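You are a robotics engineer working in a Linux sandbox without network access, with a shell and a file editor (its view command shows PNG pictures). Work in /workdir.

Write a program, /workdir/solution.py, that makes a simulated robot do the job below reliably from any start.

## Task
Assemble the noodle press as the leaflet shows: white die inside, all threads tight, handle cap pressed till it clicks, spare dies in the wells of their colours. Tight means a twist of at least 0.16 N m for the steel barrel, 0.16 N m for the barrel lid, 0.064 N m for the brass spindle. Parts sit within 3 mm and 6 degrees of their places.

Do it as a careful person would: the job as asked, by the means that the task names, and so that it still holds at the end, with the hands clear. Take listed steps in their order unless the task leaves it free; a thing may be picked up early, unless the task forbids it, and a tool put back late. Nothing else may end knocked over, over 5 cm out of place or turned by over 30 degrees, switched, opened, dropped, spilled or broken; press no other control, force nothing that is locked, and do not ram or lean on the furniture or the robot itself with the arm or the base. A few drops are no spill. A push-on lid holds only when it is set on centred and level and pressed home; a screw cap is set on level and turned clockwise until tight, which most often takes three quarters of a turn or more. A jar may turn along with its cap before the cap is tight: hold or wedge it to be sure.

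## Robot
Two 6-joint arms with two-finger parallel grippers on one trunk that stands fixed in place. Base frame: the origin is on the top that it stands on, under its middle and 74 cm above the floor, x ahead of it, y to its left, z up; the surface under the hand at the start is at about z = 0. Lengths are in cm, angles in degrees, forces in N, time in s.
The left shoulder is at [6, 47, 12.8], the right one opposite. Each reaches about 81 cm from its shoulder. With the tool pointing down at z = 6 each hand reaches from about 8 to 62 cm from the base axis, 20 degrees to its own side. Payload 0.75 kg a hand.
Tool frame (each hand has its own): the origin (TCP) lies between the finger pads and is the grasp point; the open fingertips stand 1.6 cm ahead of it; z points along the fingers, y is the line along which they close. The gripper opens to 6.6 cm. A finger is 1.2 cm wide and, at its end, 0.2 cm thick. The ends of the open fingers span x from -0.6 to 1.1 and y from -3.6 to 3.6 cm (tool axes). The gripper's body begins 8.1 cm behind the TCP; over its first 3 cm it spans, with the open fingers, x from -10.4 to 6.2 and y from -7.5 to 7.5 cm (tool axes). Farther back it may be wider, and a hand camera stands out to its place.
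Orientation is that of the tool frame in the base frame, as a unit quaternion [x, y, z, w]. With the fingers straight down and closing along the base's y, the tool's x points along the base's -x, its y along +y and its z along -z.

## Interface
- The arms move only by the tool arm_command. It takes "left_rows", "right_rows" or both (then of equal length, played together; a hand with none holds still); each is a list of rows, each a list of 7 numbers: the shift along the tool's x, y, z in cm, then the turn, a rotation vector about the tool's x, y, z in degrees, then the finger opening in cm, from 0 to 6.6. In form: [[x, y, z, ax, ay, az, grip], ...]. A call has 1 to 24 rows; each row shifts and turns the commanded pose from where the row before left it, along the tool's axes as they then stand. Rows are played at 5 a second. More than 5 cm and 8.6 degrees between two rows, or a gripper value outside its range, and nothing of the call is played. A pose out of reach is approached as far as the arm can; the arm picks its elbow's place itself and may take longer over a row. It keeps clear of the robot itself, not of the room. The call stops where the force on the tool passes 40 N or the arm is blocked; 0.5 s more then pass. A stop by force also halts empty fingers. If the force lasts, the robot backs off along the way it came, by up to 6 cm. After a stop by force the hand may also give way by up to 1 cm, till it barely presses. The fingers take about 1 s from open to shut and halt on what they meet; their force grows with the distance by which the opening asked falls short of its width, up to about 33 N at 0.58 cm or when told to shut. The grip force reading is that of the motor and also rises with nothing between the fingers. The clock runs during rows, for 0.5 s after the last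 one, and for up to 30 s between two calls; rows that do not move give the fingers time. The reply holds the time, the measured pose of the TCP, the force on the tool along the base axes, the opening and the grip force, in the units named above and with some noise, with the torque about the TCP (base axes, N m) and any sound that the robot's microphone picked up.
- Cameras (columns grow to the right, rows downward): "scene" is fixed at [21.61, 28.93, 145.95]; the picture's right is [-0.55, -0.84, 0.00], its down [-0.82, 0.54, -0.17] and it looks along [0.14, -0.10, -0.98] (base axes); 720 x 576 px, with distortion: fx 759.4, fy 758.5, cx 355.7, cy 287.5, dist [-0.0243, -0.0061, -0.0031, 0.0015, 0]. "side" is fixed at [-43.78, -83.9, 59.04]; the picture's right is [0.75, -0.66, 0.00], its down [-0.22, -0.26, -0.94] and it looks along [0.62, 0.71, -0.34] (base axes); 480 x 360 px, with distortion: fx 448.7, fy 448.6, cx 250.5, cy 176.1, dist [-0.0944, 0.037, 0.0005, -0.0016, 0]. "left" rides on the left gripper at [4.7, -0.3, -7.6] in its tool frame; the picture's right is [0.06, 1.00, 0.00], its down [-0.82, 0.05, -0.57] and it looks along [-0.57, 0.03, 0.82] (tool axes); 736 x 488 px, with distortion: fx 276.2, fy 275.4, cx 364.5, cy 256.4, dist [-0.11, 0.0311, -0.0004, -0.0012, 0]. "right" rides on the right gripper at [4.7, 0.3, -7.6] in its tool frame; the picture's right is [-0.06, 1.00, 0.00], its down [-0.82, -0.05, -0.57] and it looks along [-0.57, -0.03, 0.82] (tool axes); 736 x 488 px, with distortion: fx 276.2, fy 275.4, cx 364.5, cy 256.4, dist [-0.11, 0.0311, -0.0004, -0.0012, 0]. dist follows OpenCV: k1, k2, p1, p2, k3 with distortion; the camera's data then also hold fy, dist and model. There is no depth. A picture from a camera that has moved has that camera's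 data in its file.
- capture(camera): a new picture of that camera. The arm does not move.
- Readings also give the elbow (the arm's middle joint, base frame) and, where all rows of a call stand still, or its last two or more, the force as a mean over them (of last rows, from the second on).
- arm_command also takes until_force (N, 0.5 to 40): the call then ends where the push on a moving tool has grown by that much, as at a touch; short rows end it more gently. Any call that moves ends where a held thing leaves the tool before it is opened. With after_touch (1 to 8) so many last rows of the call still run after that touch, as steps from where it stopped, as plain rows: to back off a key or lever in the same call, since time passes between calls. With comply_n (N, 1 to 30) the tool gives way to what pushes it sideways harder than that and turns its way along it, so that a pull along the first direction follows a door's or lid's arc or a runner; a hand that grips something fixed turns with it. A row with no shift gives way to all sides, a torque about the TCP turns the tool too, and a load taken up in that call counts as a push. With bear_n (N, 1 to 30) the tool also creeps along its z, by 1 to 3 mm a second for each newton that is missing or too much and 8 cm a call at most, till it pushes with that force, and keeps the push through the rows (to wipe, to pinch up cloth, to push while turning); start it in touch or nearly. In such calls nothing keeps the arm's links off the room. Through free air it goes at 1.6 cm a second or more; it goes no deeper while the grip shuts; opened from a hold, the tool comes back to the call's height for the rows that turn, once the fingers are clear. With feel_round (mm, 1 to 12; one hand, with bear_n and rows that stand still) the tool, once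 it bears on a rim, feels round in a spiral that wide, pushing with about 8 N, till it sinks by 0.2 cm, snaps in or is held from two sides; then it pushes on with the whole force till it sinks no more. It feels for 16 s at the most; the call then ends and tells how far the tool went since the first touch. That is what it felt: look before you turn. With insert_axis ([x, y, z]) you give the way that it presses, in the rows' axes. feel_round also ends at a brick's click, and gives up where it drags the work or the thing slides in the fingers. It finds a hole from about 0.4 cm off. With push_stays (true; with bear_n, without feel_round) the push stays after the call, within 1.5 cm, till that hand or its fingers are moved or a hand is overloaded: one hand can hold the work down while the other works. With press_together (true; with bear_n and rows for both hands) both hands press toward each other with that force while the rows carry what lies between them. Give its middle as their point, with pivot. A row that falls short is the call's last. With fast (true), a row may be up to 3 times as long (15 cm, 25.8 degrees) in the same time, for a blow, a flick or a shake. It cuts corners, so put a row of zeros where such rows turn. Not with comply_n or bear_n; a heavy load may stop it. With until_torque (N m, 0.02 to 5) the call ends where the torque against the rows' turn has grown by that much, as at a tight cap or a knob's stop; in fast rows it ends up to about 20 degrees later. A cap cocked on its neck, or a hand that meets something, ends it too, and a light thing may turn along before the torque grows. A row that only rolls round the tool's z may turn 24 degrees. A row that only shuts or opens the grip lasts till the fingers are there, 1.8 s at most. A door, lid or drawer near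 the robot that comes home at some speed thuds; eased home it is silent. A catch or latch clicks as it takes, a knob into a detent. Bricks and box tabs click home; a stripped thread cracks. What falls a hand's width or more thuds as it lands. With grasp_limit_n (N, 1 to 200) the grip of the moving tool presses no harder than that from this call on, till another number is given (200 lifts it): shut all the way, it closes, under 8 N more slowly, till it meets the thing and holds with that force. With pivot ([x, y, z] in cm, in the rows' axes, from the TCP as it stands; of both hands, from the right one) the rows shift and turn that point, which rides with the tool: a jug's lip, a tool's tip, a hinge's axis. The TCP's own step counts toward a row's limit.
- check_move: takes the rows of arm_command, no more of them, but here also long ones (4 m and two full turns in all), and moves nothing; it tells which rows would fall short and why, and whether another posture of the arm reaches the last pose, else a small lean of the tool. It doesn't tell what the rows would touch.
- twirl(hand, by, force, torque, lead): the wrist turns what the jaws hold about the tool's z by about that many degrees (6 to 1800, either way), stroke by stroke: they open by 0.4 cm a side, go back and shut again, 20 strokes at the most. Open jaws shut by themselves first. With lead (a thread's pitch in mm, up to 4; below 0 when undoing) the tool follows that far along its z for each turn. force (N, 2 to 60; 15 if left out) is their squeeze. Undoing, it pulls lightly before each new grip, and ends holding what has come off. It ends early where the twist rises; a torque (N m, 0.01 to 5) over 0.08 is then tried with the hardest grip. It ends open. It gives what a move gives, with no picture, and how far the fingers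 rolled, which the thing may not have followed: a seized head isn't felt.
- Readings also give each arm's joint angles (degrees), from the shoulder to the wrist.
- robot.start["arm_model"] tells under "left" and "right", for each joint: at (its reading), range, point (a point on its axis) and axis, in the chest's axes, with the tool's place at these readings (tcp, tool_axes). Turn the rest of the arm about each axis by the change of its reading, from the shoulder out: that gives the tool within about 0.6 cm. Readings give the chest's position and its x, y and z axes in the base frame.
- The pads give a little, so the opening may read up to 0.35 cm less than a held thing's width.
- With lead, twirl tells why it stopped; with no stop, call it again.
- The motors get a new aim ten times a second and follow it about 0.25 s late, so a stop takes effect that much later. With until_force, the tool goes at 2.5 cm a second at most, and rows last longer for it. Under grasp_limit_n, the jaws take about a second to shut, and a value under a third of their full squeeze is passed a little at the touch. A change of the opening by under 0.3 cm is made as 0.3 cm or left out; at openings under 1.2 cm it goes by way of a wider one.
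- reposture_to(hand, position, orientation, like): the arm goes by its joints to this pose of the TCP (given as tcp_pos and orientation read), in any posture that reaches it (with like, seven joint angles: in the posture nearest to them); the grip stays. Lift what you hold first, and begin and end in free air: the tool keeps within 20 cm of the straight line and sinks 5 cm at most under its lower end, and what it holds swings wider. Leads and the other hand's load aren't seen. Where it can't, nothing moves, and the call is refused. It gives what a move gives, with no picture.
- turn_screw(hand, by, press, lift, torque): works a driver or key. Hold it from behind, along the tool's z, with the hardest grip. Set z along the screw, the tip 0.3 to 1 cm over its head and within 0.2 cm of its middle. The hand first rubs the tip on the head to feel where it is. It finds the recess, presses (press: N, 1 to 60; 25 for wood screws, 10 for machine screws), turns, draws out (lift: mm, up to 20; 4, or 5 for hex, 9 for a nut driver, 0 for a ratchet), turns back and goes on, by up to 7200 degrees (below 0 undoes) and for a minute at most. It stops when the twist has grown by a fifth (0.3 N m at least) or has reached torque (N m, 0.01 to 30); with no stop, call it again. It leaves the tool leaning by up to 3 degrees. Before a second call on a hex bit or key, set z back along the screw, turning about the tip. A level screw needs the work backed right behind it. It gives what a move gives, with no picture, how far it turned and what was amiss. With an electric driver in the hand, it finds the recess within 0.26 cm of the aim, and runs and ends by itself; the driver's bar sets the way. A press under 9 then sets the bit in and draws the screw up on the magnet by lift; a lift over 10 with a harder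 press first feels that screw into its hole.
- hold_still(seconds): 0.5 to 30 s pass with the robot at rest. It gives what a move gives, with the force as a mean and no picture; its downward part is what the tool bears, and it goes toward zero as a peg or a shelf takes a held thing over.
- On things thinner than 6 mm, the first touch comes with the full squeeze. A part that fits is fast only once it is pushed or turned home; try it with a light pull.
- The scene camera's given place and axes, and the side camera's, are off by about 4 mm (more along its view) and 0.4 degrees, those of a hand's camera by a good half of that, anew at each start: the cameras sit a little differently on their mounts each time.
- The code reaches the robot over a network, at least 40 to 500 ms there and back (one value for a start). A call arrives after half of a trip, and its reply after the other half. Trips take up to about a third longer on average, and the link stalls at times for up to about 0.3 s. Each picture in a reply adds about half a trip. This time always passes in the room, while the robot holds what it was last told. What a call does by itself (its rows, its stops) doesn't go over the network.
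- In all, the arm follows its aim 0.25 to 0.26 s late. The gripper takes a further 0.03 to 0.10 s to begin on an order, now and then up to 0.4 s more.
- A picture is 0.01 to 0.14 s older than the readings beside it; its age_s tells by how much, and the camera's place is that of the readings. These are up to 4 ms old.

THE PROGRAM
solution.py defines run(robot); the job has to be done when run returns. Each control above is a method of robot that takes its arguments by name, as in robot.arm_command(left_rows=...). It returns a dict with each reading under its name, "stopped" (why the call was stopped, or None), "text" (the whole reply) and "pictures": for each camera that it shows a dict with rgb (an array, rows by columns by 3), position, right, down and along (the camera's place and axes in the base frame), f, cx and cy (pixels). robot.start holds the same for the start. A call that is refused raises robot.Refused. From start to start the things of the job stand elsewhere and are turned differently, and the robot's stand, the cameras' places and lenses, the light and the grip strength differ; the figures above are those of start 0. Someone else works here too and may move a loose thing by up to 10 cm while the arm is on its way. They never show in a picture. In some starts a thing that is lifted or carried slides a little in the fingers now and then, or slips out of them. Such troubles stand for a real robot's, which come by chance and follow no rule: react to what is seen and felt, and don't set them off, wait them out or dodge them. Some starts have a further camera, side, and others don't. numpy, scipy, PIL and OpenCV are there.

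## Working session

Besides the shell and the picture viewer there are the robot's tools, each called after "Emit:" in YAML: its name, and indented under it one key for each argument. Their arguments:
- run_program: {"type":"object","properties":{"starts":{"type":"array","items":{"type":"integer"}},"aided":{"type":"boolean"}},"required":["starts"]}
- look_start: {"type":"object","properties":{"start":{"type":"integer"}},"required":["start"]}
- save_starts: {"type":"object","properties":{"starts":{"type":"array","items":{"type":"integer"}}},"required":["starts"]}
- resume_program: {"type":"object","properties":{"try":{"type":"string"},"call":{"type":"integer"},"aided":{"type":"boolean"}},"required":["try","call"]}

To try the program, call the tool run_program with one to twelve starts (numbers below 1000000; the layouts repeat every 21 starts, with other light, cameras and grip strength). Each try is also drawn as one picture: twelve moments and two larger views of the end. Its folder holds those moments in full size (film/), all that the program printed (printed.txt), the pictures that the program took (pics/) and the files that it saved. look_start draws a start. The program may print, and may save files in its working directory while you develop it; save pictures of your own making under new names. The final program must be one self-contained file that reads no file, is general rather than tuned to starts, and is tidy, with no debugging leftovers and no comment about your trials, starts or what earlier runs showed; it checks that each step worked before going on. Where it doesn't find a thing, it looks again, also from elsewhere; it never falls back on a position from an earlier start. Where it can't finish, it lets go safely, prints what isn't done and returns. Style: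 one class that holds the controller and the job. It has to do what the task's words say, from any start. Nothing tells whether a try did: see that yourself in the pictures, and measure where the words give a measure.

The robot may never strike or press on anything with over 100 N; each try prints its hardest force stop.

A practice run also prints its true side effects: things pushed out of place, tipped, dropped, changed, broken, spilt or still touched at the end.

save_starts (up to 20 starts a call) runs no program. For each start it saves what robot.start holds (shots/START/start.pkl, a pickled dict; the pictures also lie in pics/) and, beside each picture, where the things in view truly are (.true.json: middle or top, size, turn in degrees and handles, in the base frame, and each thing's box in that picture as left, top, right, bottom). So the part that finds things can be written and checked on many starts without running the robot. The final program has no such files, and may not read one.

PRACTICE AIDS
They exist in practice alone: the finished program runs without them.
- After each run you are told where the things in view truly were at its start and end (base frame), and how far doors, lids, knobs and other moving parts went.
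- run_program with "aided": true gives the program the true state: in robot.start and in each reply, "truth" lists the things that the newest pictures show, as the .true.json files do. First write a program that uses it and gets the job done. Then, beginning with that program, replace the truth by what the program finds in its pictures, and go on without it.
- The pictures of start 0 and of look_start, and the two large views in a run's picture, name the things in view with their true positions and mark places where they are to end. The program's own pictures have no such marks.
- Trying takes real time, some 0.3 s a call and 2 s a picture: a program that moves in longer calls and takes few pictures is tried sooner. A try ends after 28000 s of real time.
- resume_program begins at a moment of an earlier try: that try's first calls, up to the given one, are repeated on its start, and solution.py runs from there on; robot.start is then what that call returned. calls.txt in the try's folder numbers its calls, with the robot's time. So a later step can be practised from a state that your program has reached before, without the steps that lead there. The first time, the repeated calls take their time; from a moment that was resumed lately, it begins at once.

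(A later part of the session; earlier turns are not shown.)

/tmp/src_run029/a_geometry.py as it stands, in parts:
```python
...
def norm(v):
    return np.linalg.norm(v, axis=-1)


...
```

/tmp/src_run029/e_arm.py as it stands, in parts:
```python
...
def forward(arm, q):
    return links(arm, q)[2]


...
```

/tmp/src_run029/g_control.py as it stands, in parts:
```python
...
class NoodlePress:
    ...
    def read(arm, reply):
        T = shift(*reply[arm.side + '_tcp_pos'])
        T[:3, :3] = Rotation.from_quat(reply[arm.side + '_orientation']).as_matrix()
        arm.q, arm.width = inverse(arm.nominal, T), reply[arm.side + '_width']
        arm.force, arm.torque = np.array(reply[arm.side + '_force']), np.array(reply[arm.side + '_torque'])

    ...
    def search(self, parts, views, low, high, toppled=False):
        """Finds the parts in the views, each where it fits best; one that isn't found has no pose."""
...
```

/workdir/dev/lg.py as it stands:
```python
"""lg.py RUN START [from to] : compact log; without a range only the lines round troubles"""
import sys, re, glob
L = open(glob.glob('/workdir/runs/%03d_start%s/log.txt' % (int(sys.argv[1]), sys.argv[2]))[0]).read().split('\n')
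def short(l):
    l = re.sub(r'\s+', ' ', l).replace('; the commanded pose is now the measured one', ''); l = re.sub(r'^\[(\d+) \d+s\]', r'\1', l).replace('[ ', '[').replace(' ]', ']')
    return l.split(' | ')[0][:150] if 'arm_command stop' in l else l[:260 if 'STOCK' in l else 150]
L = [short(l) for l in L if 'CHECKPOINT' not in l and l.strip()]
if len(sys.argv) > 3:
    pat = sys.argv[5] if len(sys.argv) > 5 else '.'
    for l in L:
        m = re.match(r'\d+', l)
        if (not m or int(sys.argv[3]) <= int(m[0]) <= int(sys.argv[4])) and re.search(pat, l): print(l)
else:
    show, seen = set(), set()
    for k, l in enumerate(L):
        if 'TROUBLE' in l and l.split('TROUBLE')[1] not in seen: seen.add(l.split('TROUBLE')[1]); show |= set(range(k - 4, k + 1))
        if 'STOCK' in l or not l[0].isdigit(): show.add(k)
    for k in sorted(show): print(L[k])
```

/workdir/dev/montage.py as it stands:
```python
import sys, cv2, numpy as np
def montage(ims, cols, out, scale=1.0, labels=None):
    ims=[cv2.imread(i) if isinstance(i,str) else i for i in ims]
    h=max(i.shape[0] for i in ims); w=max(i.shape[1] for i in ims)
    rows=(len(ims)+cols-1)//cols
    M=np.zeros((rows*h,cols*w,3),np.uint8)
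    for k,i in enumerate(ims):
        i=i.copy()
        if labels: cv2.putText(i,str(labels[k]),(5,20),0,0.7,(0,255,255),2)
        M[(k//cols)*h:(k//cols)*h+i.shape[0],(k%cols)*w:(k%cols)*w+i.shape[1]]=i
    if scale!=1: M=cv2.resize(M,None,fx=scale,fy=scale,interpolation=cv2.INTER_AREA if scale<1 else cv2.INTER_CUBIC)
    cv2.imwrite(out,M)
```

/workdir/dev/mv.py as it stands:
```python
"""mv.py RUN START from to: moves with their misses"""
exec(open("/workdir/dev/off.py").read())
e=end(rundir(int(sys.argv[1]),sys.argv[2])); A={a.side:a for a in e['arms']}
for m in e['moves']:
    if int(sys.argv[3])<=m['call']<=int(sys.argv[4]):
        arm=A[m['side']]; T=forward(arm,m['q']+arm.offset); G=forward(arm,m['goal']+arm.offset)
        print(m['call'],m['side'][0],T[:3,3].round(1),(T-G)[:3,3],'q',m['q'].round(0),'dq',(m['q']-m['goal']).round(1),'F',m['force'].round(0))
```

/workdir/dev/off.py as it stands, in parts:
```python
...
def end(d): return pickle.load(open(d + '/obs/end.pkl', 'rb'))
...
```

Emit:
run_program:
  starts: [8,11,16,17,18,20,40,25,26,28]

```text
start 8: the program ran to its end; ended at 1516 s after 599 calls; force stops 0; side effects: none; picture: runs/029_start8/film.png
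truly, at the start (base frame, cm): noodle bowl middle [43.5, 28.3, 3.3], turned -90.0 degrees; steel pillar middle [32.5, 23.0, 4.7], turned -2.0 degrees; steel pillar middle [35.3, 34.7, 4.7], turned 17.0 degrees; press bridge middle [41.1, 44.3, 2.1], turned -178.0 degrees; white noodle die middle [24.7, 44.5, 2.0], turned 13.0 degrees; red noodle die middle [51.0, -21.4, 2.0], turned 164.0 degrees; green noodle die middle [16.7, -6.6, 1.7], turned 73.0 degrees; yellow noodle die middle [26.1, 0.3, 2.0], turned 61.0 degrees; orange piston middle [20.1, 45.4, 3.1], turned 1.0 degrees; cross handle middle [45.8, -29.9, 0.6], turned 175.0 degrees; steel barrel middle [18.1, 30.4, 4.1], turned -90.0 degrees; barrel lid middle [42.0, -8.7, 2.4], turned -145.0 degrees; brass spindle middle [62.7, 5.9, 1.3], turned -9.0 degrees; handle cap middle [50.6, 2.6, 2.0], turned 145.0 degrees; press foot middle [39.1, 8.8, 2.6], turned -90.0 degrees; pastry board middle [34.5, 8.8, 1.7], turned -90.0 degrees
truly, at the end (base frame, cm): noodle bowl middle [42.0, 8.7, 4.7], turned 23.0 degrees; steel pillar middle [42.1, 16.3, 6.2], turned -136.0 degrees; steel pillar middle [42.0, 1.2, 6.2], turned -46.0 degrees; press bridge middle [41.3, 8.7, 9.9], turned -86.0 degrees; white noodle die middle [24.7, 44.5, 2.0], turned 13.0 degrees; red noodle die middle [51.0, -21.4, 2.0], turned 164.0 degrees; green noodle die middle [16.7, -6.6, 1.7], turned 73.0 degrees; yellow noodle die middle [26.1, 0.3, 2.0], turned 61.0 degrees; orange piston middle [20.1, 45.4, 3.1], turned 1.0 degrees; cross handle middle [45.8, -29.9, 0.6], turned 175.0 degrees; steel barrel middle [18.1, 30.4, 4.1], turned -90.0 degrees; barrel lid middle [42.0, -8.7, 2.4], turned -145.0 degrees; brass spindle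 middle [62.7, 5.9, 1.3], turned -9.0 degrees; handle cap middle [32.7, -7.1, 2.0], turned 101.0 degrees; yellow t-shirt middle [31.6, -41.2, 1.2], its own corners (two of the hem, then the upper outer ends) [[19.1, -34.1, 0.2], [20.4, -33.8, 1.2], [29.2, -42.2, 1.6], [29.7, -43.8, 0.5]], the middle of its top edge [21.8, -48.3, 0.9], 25% lying open; noodle press leaflet middle [61.9, 38.8, 13.3], turned -90.0 degrees
Trouble: the left arm was stopped in row 8 (left hand): the held thing left the tool; the commanded pose is now the measured one.
Trouble: the left arm was stopped in row 23 (left hand): the held thing left the tool; the commanded pose is now the measured one.
Trouble: the bridge is not to be found.
Trouble: the bridge is not to be found.
Trouble: the bridge is not to be found.
Giving up: the bridge is not to be found.
Not done: bridge, white die, barrel, piston, lid, spindle, handle, cap, red die, green die, yellow die.
real 2027 robot 1516 calls 599

start 11: the program ran to its end; ended at 2052 s after 917 calls; force stops 0; side effects: none; picture: runs/029_start11/film.png
truly, at the start (base frame, cm): noodle bowl middle [43.5, 28.3, 3.3], turned -90.0 degrees; steel pillar middle [49.4, 37.7, 4.7], turned 163.0 degrees; steel pillar middle [35.5, 25.6, 4.7], turned -175.0 degrees; press bridge middle [38.2, 47.6, 1.7], turned -19.0 degrees; white noodle die middle [18.9, 38.7, 2.0], turned -63.0 degrees; red noodle die middle [52.9, 1.9, 1.5], turned -52.0 degrees; green noodle die middle [28.6, -23.0, 2.0], turned -8.0 degrees; yellow noodle die middle [23.6, -3.9, 2.0], turned -70.0 degrees; orange piston middle [26.6, 30.8, 3.1], turned 171.0 degrees; cross handle middle [36.1, -17.8, 1.8], turned 115.0 degrees; steel barrel middle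 [16.2, 23.0, 3.8], turned 126.0 degrees; barrel lid middle [52.8, -9.1, 2.0], turned -50.0 degrees; brass spindle middle [51.2, -20.0, 2.5], turned 107.0 degrees; handle cap middle [23.6, -10.0, 2.0], turned 69.0 degrees; press foot middle [39.1, 8.8, 2.6], turned -90.0 degrees; pastry board middle [34.5, 8.8, 1.7], turned -90.0 degrees
truly, at the end (base frame, cm): noodle bowl middle [42.1, 8.6, 4.7], turned -63.0 degrees; steel pillar middle [42.1, 16.3, 6.2], turned -100.0 degrees; steel pillar middle [42.1, 1.1, 6.2], turned -26.0 degrees; press bridge middle [42.2, 8.7, 9.3], turned 90.0 degrees; white noodle die middle [42.2, 8.8, 10.3], turned -126.0 degrees; red noodle die middle [33.4, 15.3, 3.4], turned -110.0 degrees; green noodle die middle [33.3, 8.8, 3.4], turned -119.0 degrees; yellow noodle die middle [33.2, 2.1, 3.4], turned 152.0 degrees; orange piston middle [42.2, 8.8, 13.0], turned 40.0 degrees; cross handle middle [42.2, 8.7, 19.5], turned -105.0 degrees; steel barrel middle [42.2, 8.7, 12.4], turned -9.0 degrees; barrel lid middle [42.2, 8.7, 15.6], turned 118.0 degrees; brass spindle middle [42.2, 8.7, 17.9], turned 77.0 degrees; handle cap middle [42.2, 8.7, 20.9], turned 85.0 degrees; yellow t-shirt middle [31.6, -41.1, 1.2], its own corners (two of the hem, then the upper outer ends) [[19.1, -34.1, 0.2], [20.4, -33.7, 1.2], [29.2, -42.2, 1.6], [29.7, -43.8, 0.5]], the middle of its top edge [21.9, -48.3, 0.9], 25% lying open; noodle press leaflet middle [61.9, 38.8, 13.3], turned -90.0 degrees
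Trouble: the bowl is not where it was.
Trouble: the left arm was stopped in row 12 (left hand): the held thing left the tool; the commanded pose is now the measured one.
The press is assembled.
real 3404 robot 2052 calls 917

start 16: the program ran to its end; ended at 2394 s after 1045 calls; force stops 0; side effects: none; picture: runs/029_start16/film.png
truly, at the start (base frame, cm): noodle bowl middle [43.5, 28.3, 3.3], turned -90.0 degrees; steel pillar middle [30.0, 48.2, 3.5], turned 161.0 degrees; steel pillar middle [34.8, 25.1, 4.7], turned 177.0 degrees; press bridge middle [43.5, 44.8, 2.1], turned 114.0 degrees; white noodle die middle [19.0, 43.7, 2.0], turned -104.0 degrees; red noodle die middle [24.4, 9.2, 2.0], turned -156.0 degrees; green noodle die middle [52.1, -7.5, 1.8], turned 96.0 degrees; yellow noodle die middle [20.0, -10.1, 2.0], turned -126.0 degrees; orange piston middle [22.5, 29.2, 3.1], turned 75.0 degrees; cross handle middle [44.1, -22.9, 1.8], turned 152.0 degrees; steel barrel middle [16.1, 22.3, 3.8], turned -2.0 degrees; barrel lid middle [27.3, -25.7, 2.4], turned -42.0 degrees; brass spindle middle [30.4, -16.0, 2.5], turned 116.0 degrees; handle cap middle [41.1, -3.8, 2.0], turned -64.0 degrees; press foot middle [39.1, 8.8, 2.6], turned -90.0 degrees; pastry board middle [34.5, 8.8, 1.7], turned -90.0 degrees
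truly, at the end (base frame, cm): noodle bowl middle [41.9, 8.9, 4.7], turned 107.0 degrees; steel pillar middle [41.9, 1.2, 6.2], turned -12.0 degrees; steel pillar middle [42.0, 16.4, 6.2], turned 43.0 degrees; press bridge middle [41.9, 8.8, 9.3], turned 89.0 degrees; white noodle die middle [42.0, 8.8, 10.3], turned -3.0 degrees; red noodle die middle [33.2, 15.4, 3.4], turned 140.0 degrees; green noodle die middle [33.3, 8.9, 3.4], turned 85.0 degrees; yellow noodle die middle [33.1, 2.2, 3.4], turned 35.0 degrees; orange piston middle [42.0, 8.9, 13.0], turned 77.0 degrees; cross handle middle [41.9, 8.8, 19.5], turned 116.0 degrees; steel barrel middle [41.9, 8.8, 12.4], turned 55.0 degrees; barrel lid middle [41.9, 8.8, 15.6], turned -124.0 degrees; brass spindle middle [41.9, 8.8, 17.9], turned 52.0 degrees; handle cap middle [41.9, 8.8, 20.9], turned -58.0 degrees; yellow t-shirt middle [31.6, -41.1, 1.2], its own corners (two of the hem, then the upper outer ends) [[19.1, -34.1, 0.2], [20.4, -33.7, 1.2], [29.2, -42.2, 1.6], [29.7, -43.8, 0.5]], the middle of its top edge [21.9, -48.3, 0.9], 25% lying open; noodle press leaflet middle [61.9, 38.8, 13.3], turned -90.0 degrees
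Trouble: the yellow die does not sit in its place.
The press is assembled.
real 3863 robot 2394 calls 1045

start 17: the program ran to its end; ended at 2654 s after 1090 calls; force stops 0; side effects: none; picture: runs/029_start17/film.png
truly, at the start (base frame, cm): noodle bowl middle [43.5, 28.3, 3.3], turned -90.0 degrees; steel pillar middle [36.8, 50.7, 3.5], turned 10.0 degrees; steel pillar middle [35.5, 35.2, 4.7], turned 32.0 degrees; press bridge middle [40.5, 40.8, 2.1], turned 0.0 degrees; white noodle die middle [16.6, 37.2, 1.6], turned -104.0 degrees; red noodle die middle [22.1, 6.9, 2.0], turned 8.0 degrees; green noodle die middle [50.9, -14.2, 2.0], turned -12.0 degrees; yellow noodle die middle [52.0, -4.3, 1.8], turned 180.0 degrees; orange piston middle [22.6, 27.8, 3.1], turned 34.0 degrees; cross handle middle [48.6, -28.4, 1.8], turned -37.0 degrees; steel barrel middle [20.7, 47.2, 3.8], turned 81.0 degrees; barrel lid middle [31.0, -14.9, 2.4], turned 16.0 degrees; brass spindle middle [33.0, -23.8, 2.5], turned -28.0 degrees; handle cap middle [22.8, -2.2, 2.0], turned 119.0 degrees; press foot middle [39.1, 8.8, 2.6], turned -90.0 degrees; pastry board middle [34.5, 8.8, 1.7], turned -90.0 degrees
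truly, at the end (base frame, cm): noodle bowl middle [42.0, 8.6, 4.7], turned 107.0 degrees; steel pillar middle [42.0, 1.1, 6.2], turned 58.0 degrees; steel pillar middle [42.1, 16.3, 6.2], turned -11.0 degrees; press bridge middle [42.0, 8.7, 9.3], turned -90.0 degrees; white noodle die middle [41.9, 8.7, 10.3], turned 113.0 degrees; red noodle die middle [33.1, 15.3, 3.4], turned 26.0 degrees; green noodle die middle [33.2, 8.7, 3.4], turned -142.0 degrees; yellow noodle die middle [33.1, 2.1, 3.4], turned 83.0 degrees; orange piston middle [41.9, 8.7, 13.0], turned -77.0 degrees; cross handle middle [42.0, 8.7, 19.5], turned 84.0 degrees; steel barrel middle [42.0, 8.7, 12.4], turned -33.0 degrees; barrel lid middle [42.0, 8.7, 15.6], turned 154.0 degrees; brass spindle middle [42.0, 8.7, 17.9], turned -93.0 degrees; handle cap middle [42.0, 8.7, 20.9], turned -46.0 degrees; yellow t-shirt middle [31.6, -41.2, 1.2], its own corners (two of the hem, then the upper outer ends) [[19.1, -34.1, 0.2], [20.4, -33.8, 1.2], [29.2, -42.2, 1.6], [29.7, -43.8, 0.5]], the middle of its top edge [21.8, -48.3, 0.9], 25% lying open; noodle press leaflet middle [61.9, 38.8, 13.3], turned -90.0 degrees
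Trouble: the handle is not where it was.
Trouble: the green die does not sit in its place.
Trouble: the fingers do not get round the yellow die.
Trouble: the yellow die does not sit in its place.
The press is assembled.
real 4325 robot 2654 calls 1090

start 18: the program ran to its end; ended at 1973 s after 881 calls; force stops 0; side effects: none; picture: runs/029_start18/film.png
truly, at the start (base frame, cm): noodle bowl middle [44.1, 31.6, 3.3], turned 99.0 degrees; steel pillar middle [33.9, 22.4, 4.7], turned -50.0 degrees; steel pillar middle [34.1, 35.0, 4.7], turned 103.0 degrees; press bridge middle [40.6, 49.3, 0.9], turned 15.0 degrees; white noodle die middle [19.6, 47.0, 1.5], turned 37.0 degrees; red noodle die middle [24.9, 8.2, 2.0], turned 24.0 degrees; green noodle die middle [36.4, -11.8, 2.0], turned 55.0 degrees; yellow noodle die middle [43.5, -29.2, 1.6], turned 58.0 degrees; orange piston middle [16.0, 25.9, 2.6], turned 12.0 degrees; cross handle middle [52.7, -21.4, 1.4], turned 124.0 degrees; steel barrel middle [13.8, 34.1, 2.9], turned -126.0 degrees; barrel lid middle [48.1, -9.1, 2.4], turned 42.0 degrees; brass spindle middle [23.2, -3.2, 2.5], turned -71.0 degrees; handle cap middle [29.7, -22.9, 2.0], turned 50.0 degrees; noodle press leaflet middle [61.9, 38.8, 13.3], turned -90.0 degrees; pastry board middle [34.5, 8.8, 1.7], turned -90.0 degrees
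truly, at the end (base frame, cm): noodle bowl middle [42.2, 8.8, 4.7], turned -19.0 degrees; steel pillar middle [42.0, 1.2, 6.2], turned -126.0 degrees; steel pillar middle [42.2, 16.4, 6.2], turned 174.0 degrees; press bridge middle [42.1, 8.8, 9.3], turned -91.0 degrees; white noodle die middle [42.1, 8.8, 10.3], turned 121.0 degrees; red noodle die middle [33.4, 15.4, 3.4], turned -89.0 degrees; green noodle die middle [33.3, 8.7, 3.4], turned -12.0 degrees; yellow noodle die middle [33.3, 2.1, 3.4], turned -34.0 degrees; orange piston middle [42.2, 8.7, 13.0], turned 164.0 degrees; cross handle middle [42.1, 8.8, 19.5], turned -59.0 degrees; steel barrel middle [42.1, 8.8, 12.4], turned 139.0 degrees; barrel lid middle [42.1, 8.8, 15.6], turned -49.0 degrees; brass spindle middle [42.1, 8.8, 17.9], turned 118.0 degrees; handle cap middle [42.1, 8.8, 20.9], turned 109.0 degrees; yellow t-shirt middle [31.6, -41.2, 1.2], its own corners (two of the hem, then the upper outer ends) [[19.1, -34.1, 0.2], [20.4, -33.8, 1.2], [29.2, -42.2, 1.6], [29.7, -43.8, 0.5]], the middle of its top edge [21.8, -48.3, 0.9], 25% lying open; noodle press leaflet middle [61.9, 38.8, 13.3], turned -90.0 degrees
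Trouble: the piston is not where it was.
The press is assembled.
real 3280 robot 1973 calls 881

start 20: the program ran to its end; ended at 2409 s after 1027 calls; force stops 0; side effects: none; picture: runs/029_start20/film.png
truly, at the start (base frame, cm): noodle bowl middle [43.5, 28.3, 3.3], turned -90.0 degrees; steel pillar middle [27.5, 50.2, 3.5], turned -57.0 degrees; steel pillar middle [37.4, 46.3, 3.5], turned 14.0 degrees; press bridge middle [40.5, 40.8, 2.1], turned 0.0 degrees; white noodle die middle [16.0, 33.5, 1.5], turned -42.0 degrees; red noodle die middle [31.6, -28.1, 2.0], turned -77.0 degrees; green noodle die middle [22.4, -1.3, 2.0], turned 46.0 degrees; yellow noodle die middle [23.2, 7.7, 2.0], turned 137.0 degrees; orange piston middle [21.3, 42.0, 3.1], turned -30.0 degrees; cross handle middle [45.3, -28.3, 1.8], turned -94.0 degrees; steel barrel middle [14.4, 23.2, 2.9], turned 133.0 degrees; barrel lid middle [46.8, -11.9, 2.4], turned -127.0 degrees; brass spindle middle [50.6, -22.5, 2.5], turned -169.0 degrees; handle cap middle [36.7, -22.2, 2.0], turned -51.0 degrees; press foot middle [39.1, 8.8, 2.6], turned -90.0 degrees; pastry board middle [34.5, 8.8, 1.7], turned -90.0 degrees
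truly, at the end (base frame, cm): noodle bowl middle [42.1, 8.6, 4.7], turned 24.0 degrees; steel pillar middle [42.1, 16.3, 6.2], turned -119.0 degrees; steel pillar middle [41.9, 1.1, 6.2], turned -165.0 degrees; press bridge middle [42.0, 8.7, 9.3], turned 90.0 degrees; white noodle die middle [42.1, 8.7, 10.3], turned 106.0 degrees; red noodle die middle [33.3, 15.5, 3.4], turned 7.0 degrees; green noodle die middle [33.2, 8.7, 3.4], turned 167.0 degrees; yellow noodle die middle [33.3, 2.1, 3.4], turned 94.0 degrees; orange piston middle [42.1, 8.7, 13.0], turned 20.0 degrees; cross handle middle [42.0, 8.7, 19.5], turned 66.0 degrees; steel barrel middle [42.0, 8.7, 12.4], turned -155.0 degrees; barrel lid middle [42.0, 8.7, 15.6], turned -142.0 degrees; brass spindle middle [42.0, 8.7, 17.9], turned -176.0 degrees; handle cap middle [42.0, 8.7, 20.9], turned -142.0 degrees; yellow t-shirt middle [31.6, -41.1, 1.2], its own corners (two of the hem, then the upper outer ends) [[19.1, -34.1, 0.2], [20.4, -33.7, 1.2], [29.2, -42.2, 1.6], [29.7, -43.8, 0.5]], the middle of its top edge [21.9, -48.3, 0.9], 25% lying open; noodle press leaflet middle [61.9, 38.8, 13.3], turned -90.0 degrees
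Trouble: the left arm was stopped in row 6 (left hand): the held thing left the tool; the commanded pose is now the measured one.
Trouble: the left arm was stopped in row 6 (left hand): the held thing left the tool; the commanded pose is now the measured one.
Trouble: the spindle is not where it was.
Trouble: the fingers did not close on the green die.
The press is assembled.
real 3766 robot 2409 calls 1027

start 40: the program ran to its end; ended at 2027 s after 877 calls; force stops 0; side effects: none; picture: runs/029_start40/film.png
truly, at the start (base frame, cm): noodle bowl middle [44.3, 28.6, 3.3], turned 81.0 degrees; steel pillar middle [30.6, 27.1, 4.7], turned 43.0 degrees; steel pillar middle [33.5, 50.0, 0.9], turned -176.0 degrees; press bridge middle [40.5, 40.8, 2.1], turned 0.0 degrees; white noodle die middle [22.5, 45.3, 2.0], turned 173.0 degrees; red noodle die middle [52.2, -23.9, 1.7], turned 46.0 degrees; green noodle die middle [48.8, -8.9, 2.0], turned 172.0 degrees; yellow noodle die middle [38.1, -6.4, 2.0], turned -92.0 degrees; orange piston middle [20.3, 32.2, 3.1], turned 54.0 degrees; cross handle middle [33.0, -26.4, 1.8], turned -75.0 degrees; steel barrel middle [13.5, 23.6, 2.9], turned 10.0 degrees; barrel lid middle [43.7, -27.1, 2.4], turned -13.0 degrees; brass spindle middle [50.4, 3.3, 2.5], turned 100.0 degrees; handle cap middle [26.0, 1.8, 2.0], turned -118.0 degrees; press foot middle [39.1, 8.8, 2.6], turned -90.0 degrees; pastry board middle [34.5, 8.8, 1.7], turned -90.0 degrees
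truly, at the end (base frame, cm): noodle bowl middle [42.3, 8.8, 4.7], turned 22.0 degrees; steel pillar middle [42.0, 1.2, 6.2], turned -142.0 degrees; steel pillar middle [42.2, 16.4, 6.2], turned -77.0 degrees; press bridge middle [42.1, 8.8, 9.3], turned -91.0 degrees; white noodle die middle [42.1, 8.9, 10.3], turned 173.0 degrees; red noodle die middle [33.4, 15.4, 3.4], turned 79.0 degrees; green noodle die middle [33.4, 8.8, 3.4], turned 64.0 degrees; yellow noodle die middle [33.3, 2.1, 3.4], turned 139.0 degrees; orange piston middle [42.0, 8.9, 13.0], turned 91.0 degrees; cross handle middle [42.1, 8.8, 19.5], turned -85.0 degrees; steel barrel middle [42.1, 8.8, 12.4], turned -132.0 degrees; barrel lid middle [42.1, 8.8, 15.6], turned 95.0 degrees; brass spindle middle [42.1, 8.8, 17.9], turned 156.0 degrees; handle cap middle [42.1, 8.8, 20.9], turned -117.0 degrees; yellow t-shirt middle [31.6, -41.2, 1.2], its own corners (two of the hem, then the upper outer ends) [[19.1, -34.1, 0.2], [20.4, -33.8, 1.2], [29.2, -42.2, 1.6], [29.7, -43.8, 0.5]], the middle of its top edge [21.8, -48.3, 0.9], 25% lying open; noodle press leaflet middle [62.0, 39.4, 13.3], turned -90.0 degrees
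Trouble: the cap is not where it was.
The press is assembled.
real 3485 robot 2026 calls 877

start 25: the program ran to its end; ended at 1972 s after 851 calls; force stops 0; side effects: none; picture: runs/029_start25/film.png
truly, at the start (base frame, cm): noodle bowl middle [43.5, 28.3, 3.3], turned -90.0 degrees; steel pillar middle [31.5, 24.8, 4.7], turned -90.0 degrees; steel pillar middle [36.2, 46.9, 3.5], turned -54.0 degrees; press bridge middle [40.5, 40.8, 2.1], turned 0.0 degrees; white noodle die middle [16.1, 35.8, 1.5], turned 15.0 degrees; red noodle die middle [37.0, -24.2, 2.0], turned 109.0 degrees; green noodle die middle [36.7, -5.9, 2.0], turned -123.0 degrees; yellow noodle die middle [27.5, -7.2, 2.0], turned -90.0 degrees; orange piston middle [14.8, 23.4, 1.9], turned -14.0 degrees; cross handle middle [29.1, -25.2, 1.8], turned 78.0 degrees; steel barrel middle [27.8, 33.2, 4.1], turned -2.0 degrees; barrel lid middle [18.6, -6.0, 2.4], turned -105.0 degrees; brass spindle middle [45.3, -19.6, 2.5], turned 136.0 degrees; handle cap middle [42.2, -29.5, 0.8], turned 110.0 degrees; noodle press leaflet middle [61.9, 38.8, 13.3], turned -90.0 degrees; press foot middle [39.1, 8.8, 2.6], turned -90.0 degrees
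truly, at the end (base frame, cm): noodle bowl middle [42.1, 8.7, 4.7], turned 90.0 degrees; steel pillar middle [42.1, 16.3, 6.2], turned 126.0 degrees; steel pillar middle [42.0, 1.2, 6.2], turned 11.0 degrees; press bridge middle [42.1, 8.7, 9.3], turned -91.0 degrees; white noodle die middle [42.0, 8.7, 10.3], turned -144.0 degrees; red noodle die middle [33.3, 15.3, 3.4], turned 19.0 degrees; green noodle die middle [33.2, 8.7, 3.4], turned -115.0 degrees; yellow noodle die middle [33.2, 2.1, 3.4], turned -29.0 degrees; orange piston middle [42.0, 8.7, 13.0], turned -111.0 degrees; cross handle middle [42.1, 8.7, 19.5], turned 74.0 degrees; steel barrel middle [42.1, 8.7, 12.4], turned -126.0 degrees; barrel lid middle [42.1, 8.7, 15.6], turned 131.0 degrees; brass spindle middle [42.1, 8.7, 17.9], turned 75.0 degrees; handle cap middle [42.1, 8.7, 20.9], turned 93.0 degrees; yellow t-shirt middle [31.6, -41.1, 1.2], its own corners (two of the hem, then the upper outer ends) [[19.1, -34.1, 0.2], [20.4, -33.7, 1.2], [29.2, -42.2, 1.6], [29.7, -43.8, 0.5]], the middle of its top edge [21.9, -48.3, 0.9], 25% lying open; noodle press leaflet middle [62.2, 38.8, 13.3], turned -89.0 degrees
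Trouble: the red die does not sit in its place.
The press is assembled.
real 3364 robot 1972 calls 851

start 26: the program ran to its end; ended at 2754 s after 1141 calls; force stops 1, the hardest at 40 N; side effects: none; picture: runs/029_start26/film.png
truly, at the start (base frame, cm): noodle bowl middle [43.5, 23.3, 3.3], turned -90.0 degrees; steel pillar middle [35.0, 22.2, 4.7], turned -114.0 degrees; steel pillar middle [35.4, 43.3, 3.5], turned 24.0 degrees; press bridge middle [40.5, 35.8, 2.1], turned 0.0 degrees; white noodle die middle [16.9, 34.2, 1.7], turned 49.0 degrees; red noodle die middle [18.4, -12.2, 2.0], turned 36.0 degrees; green noodle die middle [27.5, -10.8, 2.0], turned 78.0 degrees; yellow noodle die middle [35.0, -10.8, 2.0], turned -175.0 degrees; orange piston middle [25.9, 26.3, 3.1], turned -177.0 degrees; cross handle middle [28.9, -21.3, 1.8], turned 86.0 degrees; steel barrel middle [13.7, 19.6, 2.9], turned -49.0 degrees; barrel lid middle [46.9, -15.5, 2.4], turned -146.0 degrees; brass spindle middle [47.2, -29.9, 2.5], turned 48.0 degrees; handle cap middle [39.8, -35.1, 0.8], turned 55.0 degrees; press foot middle [39.1, 3.8, 2.6], turned -90.0 degrees; pastry board middle [34.5, 3.8, 1.7], turned -90.0 degrees
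truly, at the end (base frame, cm): noodle bowl middle [42.0, 3.6, 4.7], turned 174.0 degrees; steel pillar middle [42.0, -3.9, 6.2], turned 123.0 degrees; steel pillar middle [42.1, 11.4, 6.2], turned -166.0 degrees; press bridge middle [42.0, 3.8, 9.3], turned -90.0 degrees; white noodle die middle [42.0, 3.8, 10.3], turned -106.0 degrees; red noodle die middle [33.3, 10.3, 3.4], turned 168.0 degrees; green noodle die middle [33.2, 3.8, 3.4], turned -33.0 degrees; yellow noodle die middle [33.1, -2.7, 3.4], turned -133.0 degrees; orange piston middle [42.0, 3.8, 13.0], turned -75.0 degrees; cross handle middle [42.0, 3.8, 19.5], turned 109.0 degrees; steel barrel middle [42.0, 3.8, 12.4], turned 115.0 degrees; barrel lid middle [42.0, 3.8, 15.6], turned 37.0 degrees; brass spindle middle [42.0, 3.8, 17.9], turned -132.0 degrees; handle cap middle [42.0, 3.8, 20.9], turned -72.0 degrees; yellow t-shirt middle [31.6, -46.1, 1.2], its own corners (two of the hem, then the upper outer ends) [[19.1, -39.1, 0.2], [20.4, -38.7, 1.2], [29.2, -47.2, 1.6], [29.7, -48.8, 0.5]], the middle of its top edge [21.9, -53.3, 0.9], 25% lying open; noodle press leaflet middle [61.9, 33.8, 13.3], turned -90.0 degrees
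Trouble: the spindle is not where it was.
Trouble: the fingers do not get round the spindle.
Trouble: the yellow die does not sit in its place.
Trouble: the fingers did not close on the yellow die.
Trouble: the fingers did not close on the yellow die.
The press is assembled.
real 4699 robot 2754 calls 1141

start 28: the program ran to its end; ended at 2315 s after 994 calls; force stops 0; side effects: none; picture: runs/029_start28/film.png
truly, at the start (base frame, cm): noodle bowl middle [43.0, 25.6, 3.3], turned -177.0 degrees; steel pillar middle [45.5, 43.4, 3.5], turned 84.0 degrees; steel pillar middle [29.7, 22.4, 4.7], turned -57.0 degrees; press bridge middle [40.5, 35.8, 2.1], turned 0.0 degrees; white noodle die middle [25.6, 35.2, 2.0], turned -74.0 degrees; red noodle die middle [36.7, -29.4, 2.0], turned -111.0 degrees; green noodle die middle [52.7, -17.8, 1.5], turned -109.0 degrees; yellow noodle die middle [28.3, -32.5, 2.0], turned -104.0 degrees; orange piston middle [16.2, 34.6, 2.6], turned -114.0 degrees; cross handle middle [46.9, -28.4, 1.8], turned -6.0 degrees; steel barrel middle [17.7, 18.0, 4.1], turned 98.0 degrees; barrel lid middle [32.5, -21.8, 2.4], turned 93.0 degrees; brass spindle middle [34.8, -14.3, 2.5], turned 88.0 degrees; handle cap middle [25.8, -25.2, 2.0], turned -87.0 degrees; press foot middle [39.1, 3.8, 2.6], turned -90.0 degrees; pastry board middle [34.5, 3.8, 1.7], turned -90.0 degrees
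truly, at the end (base frame, cm): noodle bowl middle [42.0, 3.7, 4.7], turned 97.0 degrees; steel pillar middle [42.0, 11.3, 6.2], turned 58.0 degrees; steel pillar middle [42.0, -3.8, 6.2], turned 169.0 degrees; press bridge middle [42.0, 3.8, 9.3], turned 90.0 degrees; white noodle die middle [42.0, 3.8, 10.3], turned 52.0 degrees; red noodle die middle [33.2, 10.4, 3.4], turned 32.0 degrees; green noodle die middle [33.3, 3.9, 3.4], turned -79.0 degrees; yellow noodle die middle [33.3, -2.7, 3.4], turned 75.0 degrees; orange piston middle [42.0, 3.9, 13.0], turned 128.0 degrees; cross handle middle [42.0, 3.8, 19.5], turned -86.0 degrees; steel barrel middle [42.0, 3.8, 12.4], turned -166.0 degrees; barrel lid middle [42.0, 3.8, 15.6], turned -28.0 degrees; brass spindle middle [42.0, 3.8, 17.9], turned -85.0 degrees; handle cap middle [42.0, 3.8, 20.9], turned -68.0 degrees; yellow t-shirt middle [31.6, -46.1, 1.2], its own corners (two of the hem, then the upper outer ends) [[19.1, -39.1, 0.2], [20.4, -38.7, 1.2], [29.2, -47.2, 1.6], [29.7, -48.8, 0.5]], the middle of its top edge [21.9, -53.3, 0.9], 25% lying open; noodle press leaflet middle [61.9, 33.8, 13.3], turned -90.0 degrees
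Trouble: the spindle is not where it was.
Trouble: the red die does not sit in its place.
The press is assembled.
real 4089 robot 2315 calls 994
```

```bash
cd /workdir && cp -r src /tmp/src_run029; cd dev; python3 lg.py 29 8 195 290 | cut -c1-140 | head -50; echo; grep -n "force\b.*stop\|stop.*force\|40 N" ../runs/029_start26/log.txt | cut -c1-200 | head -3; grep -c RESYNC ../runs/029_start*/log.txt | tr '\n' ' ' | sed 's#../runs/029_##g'
```

```text
195 sink 0.89 [0.08 0.1 0.81 0.11 -0.11 0.04] [-2.9 1.6 -1.5]
196 sink 0.59 [0.01 0.08 0.66 0.02 -0.06 0.04] [-1.4 1.3 -2.3]
197 sink 0.29 [-0.02 0.03 0.37 0.07 0.04 0.05] [-0.1 -0.2 -1.2]
198 sink -0.01 [-0. 0.03 0.14 0.02 -0.06 0.06] [1.1 -0.7 -0.1]
199 sink -0.31 [-0.01 0.04 -0.02 -0.08 -0.01 0.07] [-1.1 0.7 2.1]
200 sink -0.61 [-0.02 0. -0.03 -0.19 0.05 -0.13] [-1.5 1.1 7.9]
200 in -0.03
201 view 59
201 load 0.75 83 [0. -0. -0.01 -0.43 -0.09 -0.] 7 1.68
201 seated [0.01 -0.04 -0. 0.1 -0.13 -0.14]
205 view 60
205 carrier foot 0.70 435 [0.02 -0.01 0.1 0.63 -0.11 -0.1]
205 sits pillar 0.66 93 0 [0.01 0.05 -0.12 -1.05 0.14 -0.]
205 MOUNT bridge
205 direct bridge 0.00
207 view 61
207 take bridge left lean 0.28 0.77 516 [0.06 0. -0.08 0.42 -0.09 0.02]
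212 grip bridge 0.07 [0.07 -0.03 -0.05 -0. 0.29 0.08]
213 arm_command stopped in row 8 (left hand): the held thing left the tool
213 TROUBLE the left arm was stopped in row 8 (left hand): the held thing left the tool
213 RECOVER
218 view 62
220 view 63
222 view 64
224 view 65
226 view 66
228 view 67
228 find bridge 6 0.77 (array([40.58, 43.91, 1.99]), np.float64(0.12373875813774915))
228 MOUNT bridge
228 direct bridge 0.00
230 view 68
230 take bridge left lean 0.12 0.77 573 [-0.02 0.01 0.05 -0.54 0.02 0.05]
233 grip bridge 0.07 [0. 0.04 -0.11 -0.23 -0.06 -0.11]
235 arm_command stopped in row 23 (left hand): the held thing left the tool
235 TROUBLE the left arm was stopped in row 23 (left hand): the held thing left the tool
235 RECOVER
240 view 69
242 view 70
244 view 71
246 view 72
249 view 73
253 view 74
253 find bridge 6 0.50 False
253 find bridge 6 0.58 False
255 view 75
257 view 76
259 view 77
262 view 78
264 view 79
268 view 80

734:[1092 2634s] arm_command stopped in row 1 (right hand): the force on the tool passed its limit at 40 N (the readings are from after the stop); the commanded pose is now the measured one | stops so
735:[1093 2636s] arm_command None | stops so far: 1, the hardest at 40 N 
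736:[1094 2639s] arm_command None | stops so far: 1, the hardest at 40 N 
start11/log.txt:0 start16/log.txt:0 start17/log.txt:0 start18/log.txt:0 start20/log.txt:0 start25/log.txt:0 start26/log.txt:0 start28/log.txt:0 start40/log.txt:0 start8/log.txt:0 
```

View /workdir/runs/029_start8/film.png

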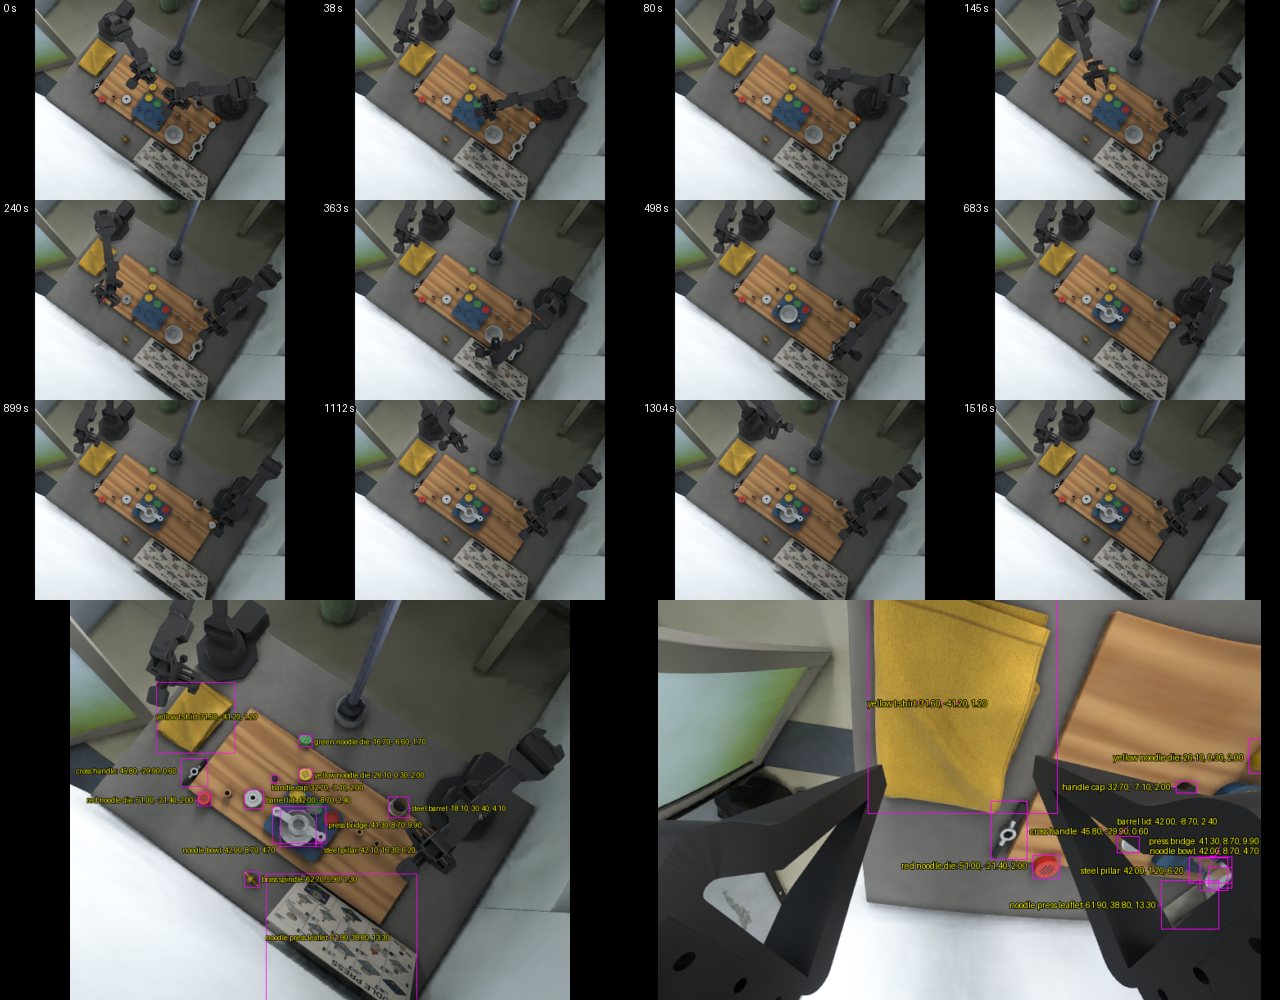

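```bash
cd /workdir/dev && cat > t_slip2.py <<'EOF'
exec(open("/workdir/dev/off.py").read())
for D in sorted(glob.glob('/workdir/runs/02[2569]_start*')):
    try: e=end(D)
    except Exception: continue
    A={a.side:a for a in e['arms']}; M=e['moves']
    for k,m in enumerate(M):
        if m['stop'] and 'left the tool' in m['stop']:
            a=A[m['side']]; F=lambda q: forward(a,q+a.offset)[:3,3]; p=F(m['q'])
            print(D[-11:],m['call'],m['held'],'at',p.round(0),'from',F(m['start']).round(0),'to',F(m['goal']).round(0),'axis %.0f'%norm((p-e['foot'][:3,3])[:2]))
EOF
python3 t_slip2.py; python3 lg.py 29 26 1040 1125 | grep -v "view\|sink\|arm_command None" | cut -c1-130 | head -32; python3 mv.py 29 26 1086 1094
```

```text
/022_start2 355 lid at [22.  9.  8.] from [23. -1.  6.] to [41.  9. 19.] axis 20
025_start10 492 spindle at [14.  4.  5.] from [14.  4.  2.] to [14.  4.  5.] axis 28
/025_start2 737 red die at [ 36. -11.   8.] from [ 53. -15.   6.] to [32. 15.  7.] axis 21
/025_start4 886 yellow die at [33.  2.  8.] from [33.  2.  6.] to [33.  2.  9.] axis 11
/025_start7 172 bridge at [41. 35.  7.] from [41. 35.  4.] to [41. 35.  7.] axis 32
/025_start8 460 spindle at [ 44. -16.   7.] from [ 44. -16.   4.] to [ 44. -16.   7.] axis 24
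/025_start8 482 spindle at [ 44. -16.   7.] from [ 44. -16.   4.] to [ 44. -16.   7.] axis 24
/025_start8 504 spindle at [ 43. -16.   6.] from [ 44. -16.   4.] to [ 37. -14.   5.] axis 24
/025_start8 544 spindle at [ 44. -16.   7.] from [ 44. -16.   4.] to [ 44. -16.   7.] axis 25
/025_start8 564 spindle at [ 44. -16.   7.] from [ 44. -16.   4.] to [ 44. -16.   7.] axis 25
/025_start8 587 spindle at [ 45. -18.   6.] from [ 45. -18.   4.] to [ 37. -15.   5.] axis 27
/025_start8 659 spindle at [ 44. -18.   6.] from [ 44. -18.   4.] to [ 44. -18.   7.] axis 27
/025_start8 681 spindle at [ 44. -16.   7.] from [ 44. -16.   4.] to [ 44. -16.   7.] axis 25
/025_start8 707 spindle at [ 43. -16.   6.] from [ 43. -16.   4.] to [ 37. -14.   5.] axis 24
026_start13 326 piston at [10. 28. 10.] from [ 7. 32.  7.] to [42.  9. 21.] axis 38
/026_start7 117 pillar at [44. 36. 12.] from [46. 43.  8.] to [42. -4. 10.] axis 32
/026_start7 140 pillar at [41. 16. 18.] from [45. 41.  8.] to [42. -4. 10.] axis 13
029_start11 406 lid at [27. 14. 13.] from [24.  6.  6.] to [42.  9. 19.] axis 16
029_start20 119 pillar at [38. 46.  8.] from [38. 46.  5.] to [38. 46.  8.] axis 38
029_start20 140 pillar at [39. 48.  5.] from [39. 48.  2.] to [39. 48.  5.] axis 39
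/029_start8 213 bridge at [41. 44.  7.] from [41. 44.  4.] to [41. 44.  7.] axis 36
/029_start8 235 bridge at [42.  8. 14.] from [41. 44.  7.] to [42.  8. 14.] axis 0
1045 in 0.27
1046 load 0.75 103 [-0.01 0.02 0.01 0.51 0.42 0.02] 7 4.05
1046 seated [-0.2 -0.27 0.27 -0.61 0.5 -0.08]
1055 carrier foot 0.67 2082 [0.05 0.02 -0.05 0.25 -0.29 0.16]
1055 sits yellow die 0.73 325 0 [0.36 0.43 0.3 6.02 -8.2 -0.04]
1055 askew yellow die 0.75 [0.52 0.54 0.3 7.51 -8.56 0.85]
1055 TROUBLE the yellow die does not sit in its place
1055 RECOVER
1064 carrier foot 0.67 1946 [-0.02 0.05 -0.11 0.14 -0.38 0.11]
1064 sits yellow die 0.76 317 0 [0.36 0.43 0.27 5.82 -7.97 0.02]
1064 askew yellow die 0.76 [0.45 0.56 0.28 6.23 -8.16 0.37]
1064 MOUNT yellow die
1064 direct yellow die 0.16
1067 take yellow die left lean 10.27 0.83 105 [-0. -0.01 0.13 0.49 2.19 1.84]
1070 grip yellow die -4.20 [0.2 -0.09 -1.18 -0.98 0.73 -0.17]
1070 TROUBLE the fingers did not close on the yellow die
1070 RECOVER
1086 find yellow die 6 0.88 (array([32.76, -3.43, 4.32]), np.float64(18.232040302284734))
1086 MOUNT yellow die
1086 direct yellow die 0.20
1088 take yellow die right lean 18.23 0.80 93 [-0.46 0.34 -0.29 -0.48 -0.47 -1.37]
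1091 grip yellow die -3.58 [-0.57 -0.43 -1.29 0.61 -0.43 0.82]
1091 TROUBLE the fingers did not close on the yellow die
1091 RECOVER
1092 arm_command stopped in row 1 (right hand): the force on the tool passed its limit at 40 N (the readings are from after the st
1107 find yellow die 6 0.75 (array([32.87, -2.89, 3.21]), np.float64(2.2381961971582953))
1107 MOUNT yellow die
1107 direct yellow die 0.14
1112 take yellow die right lean 2.24 0.79 99 [-0.02 0.04 0.22 0.78 1.93 0.32]
1115 grip yellow die -0.17 [0.05 0.08 -0.13 -0.2 0.1 0.1]
1119 load 0.75 111 [0.09 0.16 -0.02 -0.93 -1.87 0.42] 7 4.03
1119 carrier foot 0.74 426 [0.02 -0.02 -0.07 0.36 -0.18 -0.07]
1087 r [31.3 -4.7 10.6] [ 0.03 -0.03 -0.16] q [62. 30. 78. -9. 55. 77.] dq [ 0.1  0.1  0.2 -0.4 -0.2  0.5] F [ 0.  1. -0.]
1089 r [31.6 -3.8  7.7] [ 0.04 -0.01  0.06] q [ 63.  34.  78. -11.  51.  79.] dq [-0.1 -0.1  0.1  0.  -0.1 -0. ] F [ 1. -1.  0.]
1090 r [32.1 -3.5  5.7] [ 0.05 -0.04 -0.03] q [ 63.  37.  78. -11.  49.  80.] dq [-0.   0.1 -0.1 -0.1  0.2  0.3] F [-2. -0. -1.]
1093 r [31.4 -4.5 10.2] [0.07 0.04 0.85] q [ 63.  31.  78. -11.  55.  80.] dq [-0.1 -0.8 -0.3  0.2  0.3 -0.1] F [1. 1. 0.]
1094 r [27.7 -8.4 13.8] [-0.01 -0.12  0.71] q [61. 29. 72.  1. 77. 61.] dq [-0.1 -1.3  0.5  0.  -0.4  0. ] F [2. 3. 1.]
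```

```bash
cd /workdir/dev && python3 lg.py 29 20 880 1000 'take|grip |TROUBLE|find|MOUNT' | cut -c1-120; python3 lg.py 29 17 860 1090 'take|grip |TROUBLE|find|MOUNT|askew|seated|in ' | cut -c1-120; grep -h "\] grip " ../runs/02[69]_start*/log.txt | python3 -c "
import sys,re,numpy as np
R={}
for l in sys.stdin:
    m=re.search(r'grip ([a-z ]+) (-?\d\S*) \[(.*)\]',l); s=np.array(m[3].split(),float)
    R.setdefault(m[1].split()[-1],[]).append((float(m[2]),s[2],s[1]))
np.set_printoptions(precision=2,suppress=True)
for k,v in R.items():
    v=np.array(v); print(k,len(v),'width',np.percentile(v[:,0],[0,5,50,95,100]),'z',np.percentile(v[:,1],[0,5,50,95,100]))
"
```

```text
880 grip cap -0.12 [-0.08 0.09 0.12 -0.25 -0.06 0.16]
915 MOUNT red die
918 take red die right lean 28.97 0.84 83 [0.21 0.04 0.1 -1.3 -3.21 0.26]
921 grip red die -0.17 [-0.01 0.11 0.02 -0.15 -0.06 0.19]
946 MOUNT green die
950 take green die left lean 13.34 0.87 113 [0.06 -0.02 0.13 0.05 -0.97 0.17]
958 grip green die -4.20 [-0.04 0.05 -0.59 -0.17 -0.86 -0.01]
958 TROUBLE the fingers did not close on the green die
973 find green die 6 0.86 (array([22. , -1.39, 2.03]), np.float64(4.699392241109391))
973 MOUNT green die
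976 take green die left lean 10.53 0.88 113 [0.01 0.04 -0.04 -0.11 0.07 0.]
980 grip green die -0.17 [-0.11 0.14 0.05 -0.15 -0.36 0.25]
1000 MOUNT yellow die
860 grip red die -0.20 [0.02 0.02 -0.06 0.01 0.24 0.01]
868 in -0.06
869 seated [0.11 0.03 -0.05 0.26 -2.62 -0.09]
878 MOUNT green die
881 take green die right lean 13.19 0.87 112 [-0.08 -0.07 0.17 -0.43 -0.85 -0.23]
885 grip green die -0.18 [-0.02 0.04 0.06 -0.14 -0.04 -0.04]
901 in 0.15
902 seated [-0.12 -0.18 0.18 -0.28 -0.84 0.06]
911 askew green die 0.81 [0.12 0.57 0.24 7.79 -4.75 -0.37]
911 TROUBLE the green die does not sit in its place
920 askew green die 0.86 [0.12 0.55 0.24 6.46 -3.52 0.03]
920 MOUNT green die
922 take green die left lean 18.30 0.88 111 [-0.02 -0.03 0.07 -0.28 -0.16 -0.22]
925 grip green die -0.18 [0.12 0.04 -0.06 -0.23 0.21 0.01]
934 in -0.19
935 seated [-0.05 -0.04 -0.05 -0.11 -0.15 0.31]
945 MOUNT yellow die
997 find yellow die 24 0.83 (array([52.53, -4.51, 1.58]), np.float64(23.33498818188247))
1000 take yellow die right lean 20.73 0.83 100 [0.02 -0.08 0.02 0.03 2.58 0.45]
1005 TROUBLE the fingers do not get round the yellow die
1017 find yellow die 5 0.83 (array([52.56, -4.56, 1.52]), np.float64(23.43793634930206))
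1017 MOUNT yellow die
1020 take yellow die right lean 20.74 0.83 100 [-0.02 -0.04 0.01 -0.2 -0.56 0.39]
1025 grip yellow die -0.17 [-0.1 0.04 -0.01 0.04 -0.08 0.16]
1037 in 0.11
1038 seated [0.31 -0. 0.1 -0.2 -7.8 0.21]
1048 askew yellow die 0.73 [0.16 0.22 0.24 0.13 -4.16 -0.47]
1048 TROUBLE the yellow die does not sit in its place
1056 askew yellow die 0.83 [0.15 0.27 0.16 2.82 -5.56 0.46]
1056 MOUNT yellow die
1058 take yellow die left lean 6.24 0.87 92 [-0.03 0.01 0.01 -0.41 -0.56 -0.42]
1063 grip yellow die -0.18 [-0.04 -0.02 -0.03 -0.08 -0.11 -0.02]
1077 in -0.11
1078 seated [0.08 0.01 -0.05 0.1 -2.56 -0.01]
bowl 20 width [-0.11 -0.1  -0.06  0.05  0.06] z [-0.23 -0.22 -0.06  0.05  0.1 ]
pillar 47 width [-0.14 -0.12 -0.11 -0.09 -0.09] z [-0.14 -0.1   0.    0.13  0.18]
bridge 21 width [0.07 0.07 0.08 0.1  0.1 ] z [-0.11 -0.09  0.04  0.09  0.11]
die 83 width [-4.2  -0.2  -0.17 -0.14 -0.13] z [-1.29 -0.39  0.01  0.13  0.26]
barrel 77 width [-0.08 -0.08 -0.02  0.01  0.02] z [-0.38 -0.24  0.    0.13  0.19]
piston 19 width [-0.18 -0.17 -0.14 -0.13 -0.12] z [-0.5  -0.1   0.02  0.12  0.18]
lid 92 width [-0.1  -0.09 -0.03  0.01  0.02] z [-0.73 -0.39 -0.07  0.14  0.24]
spindle 246 width [-0.17 -0.12 -0.08 -0.07 -0.06] z [-0.55 -0.33 -0.04  0.22  0.49]
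handle 33 width [-0.08 -0.01  0.04  0.06  0.06] z [-0.44 -0.3   0.08  0.2   0.3 ]
cap 29 width [-0.16 -0.16 -0.13 -0.1  -0.1 ] z [-0.24 -0.2   0.01  0.14  0.17]
```

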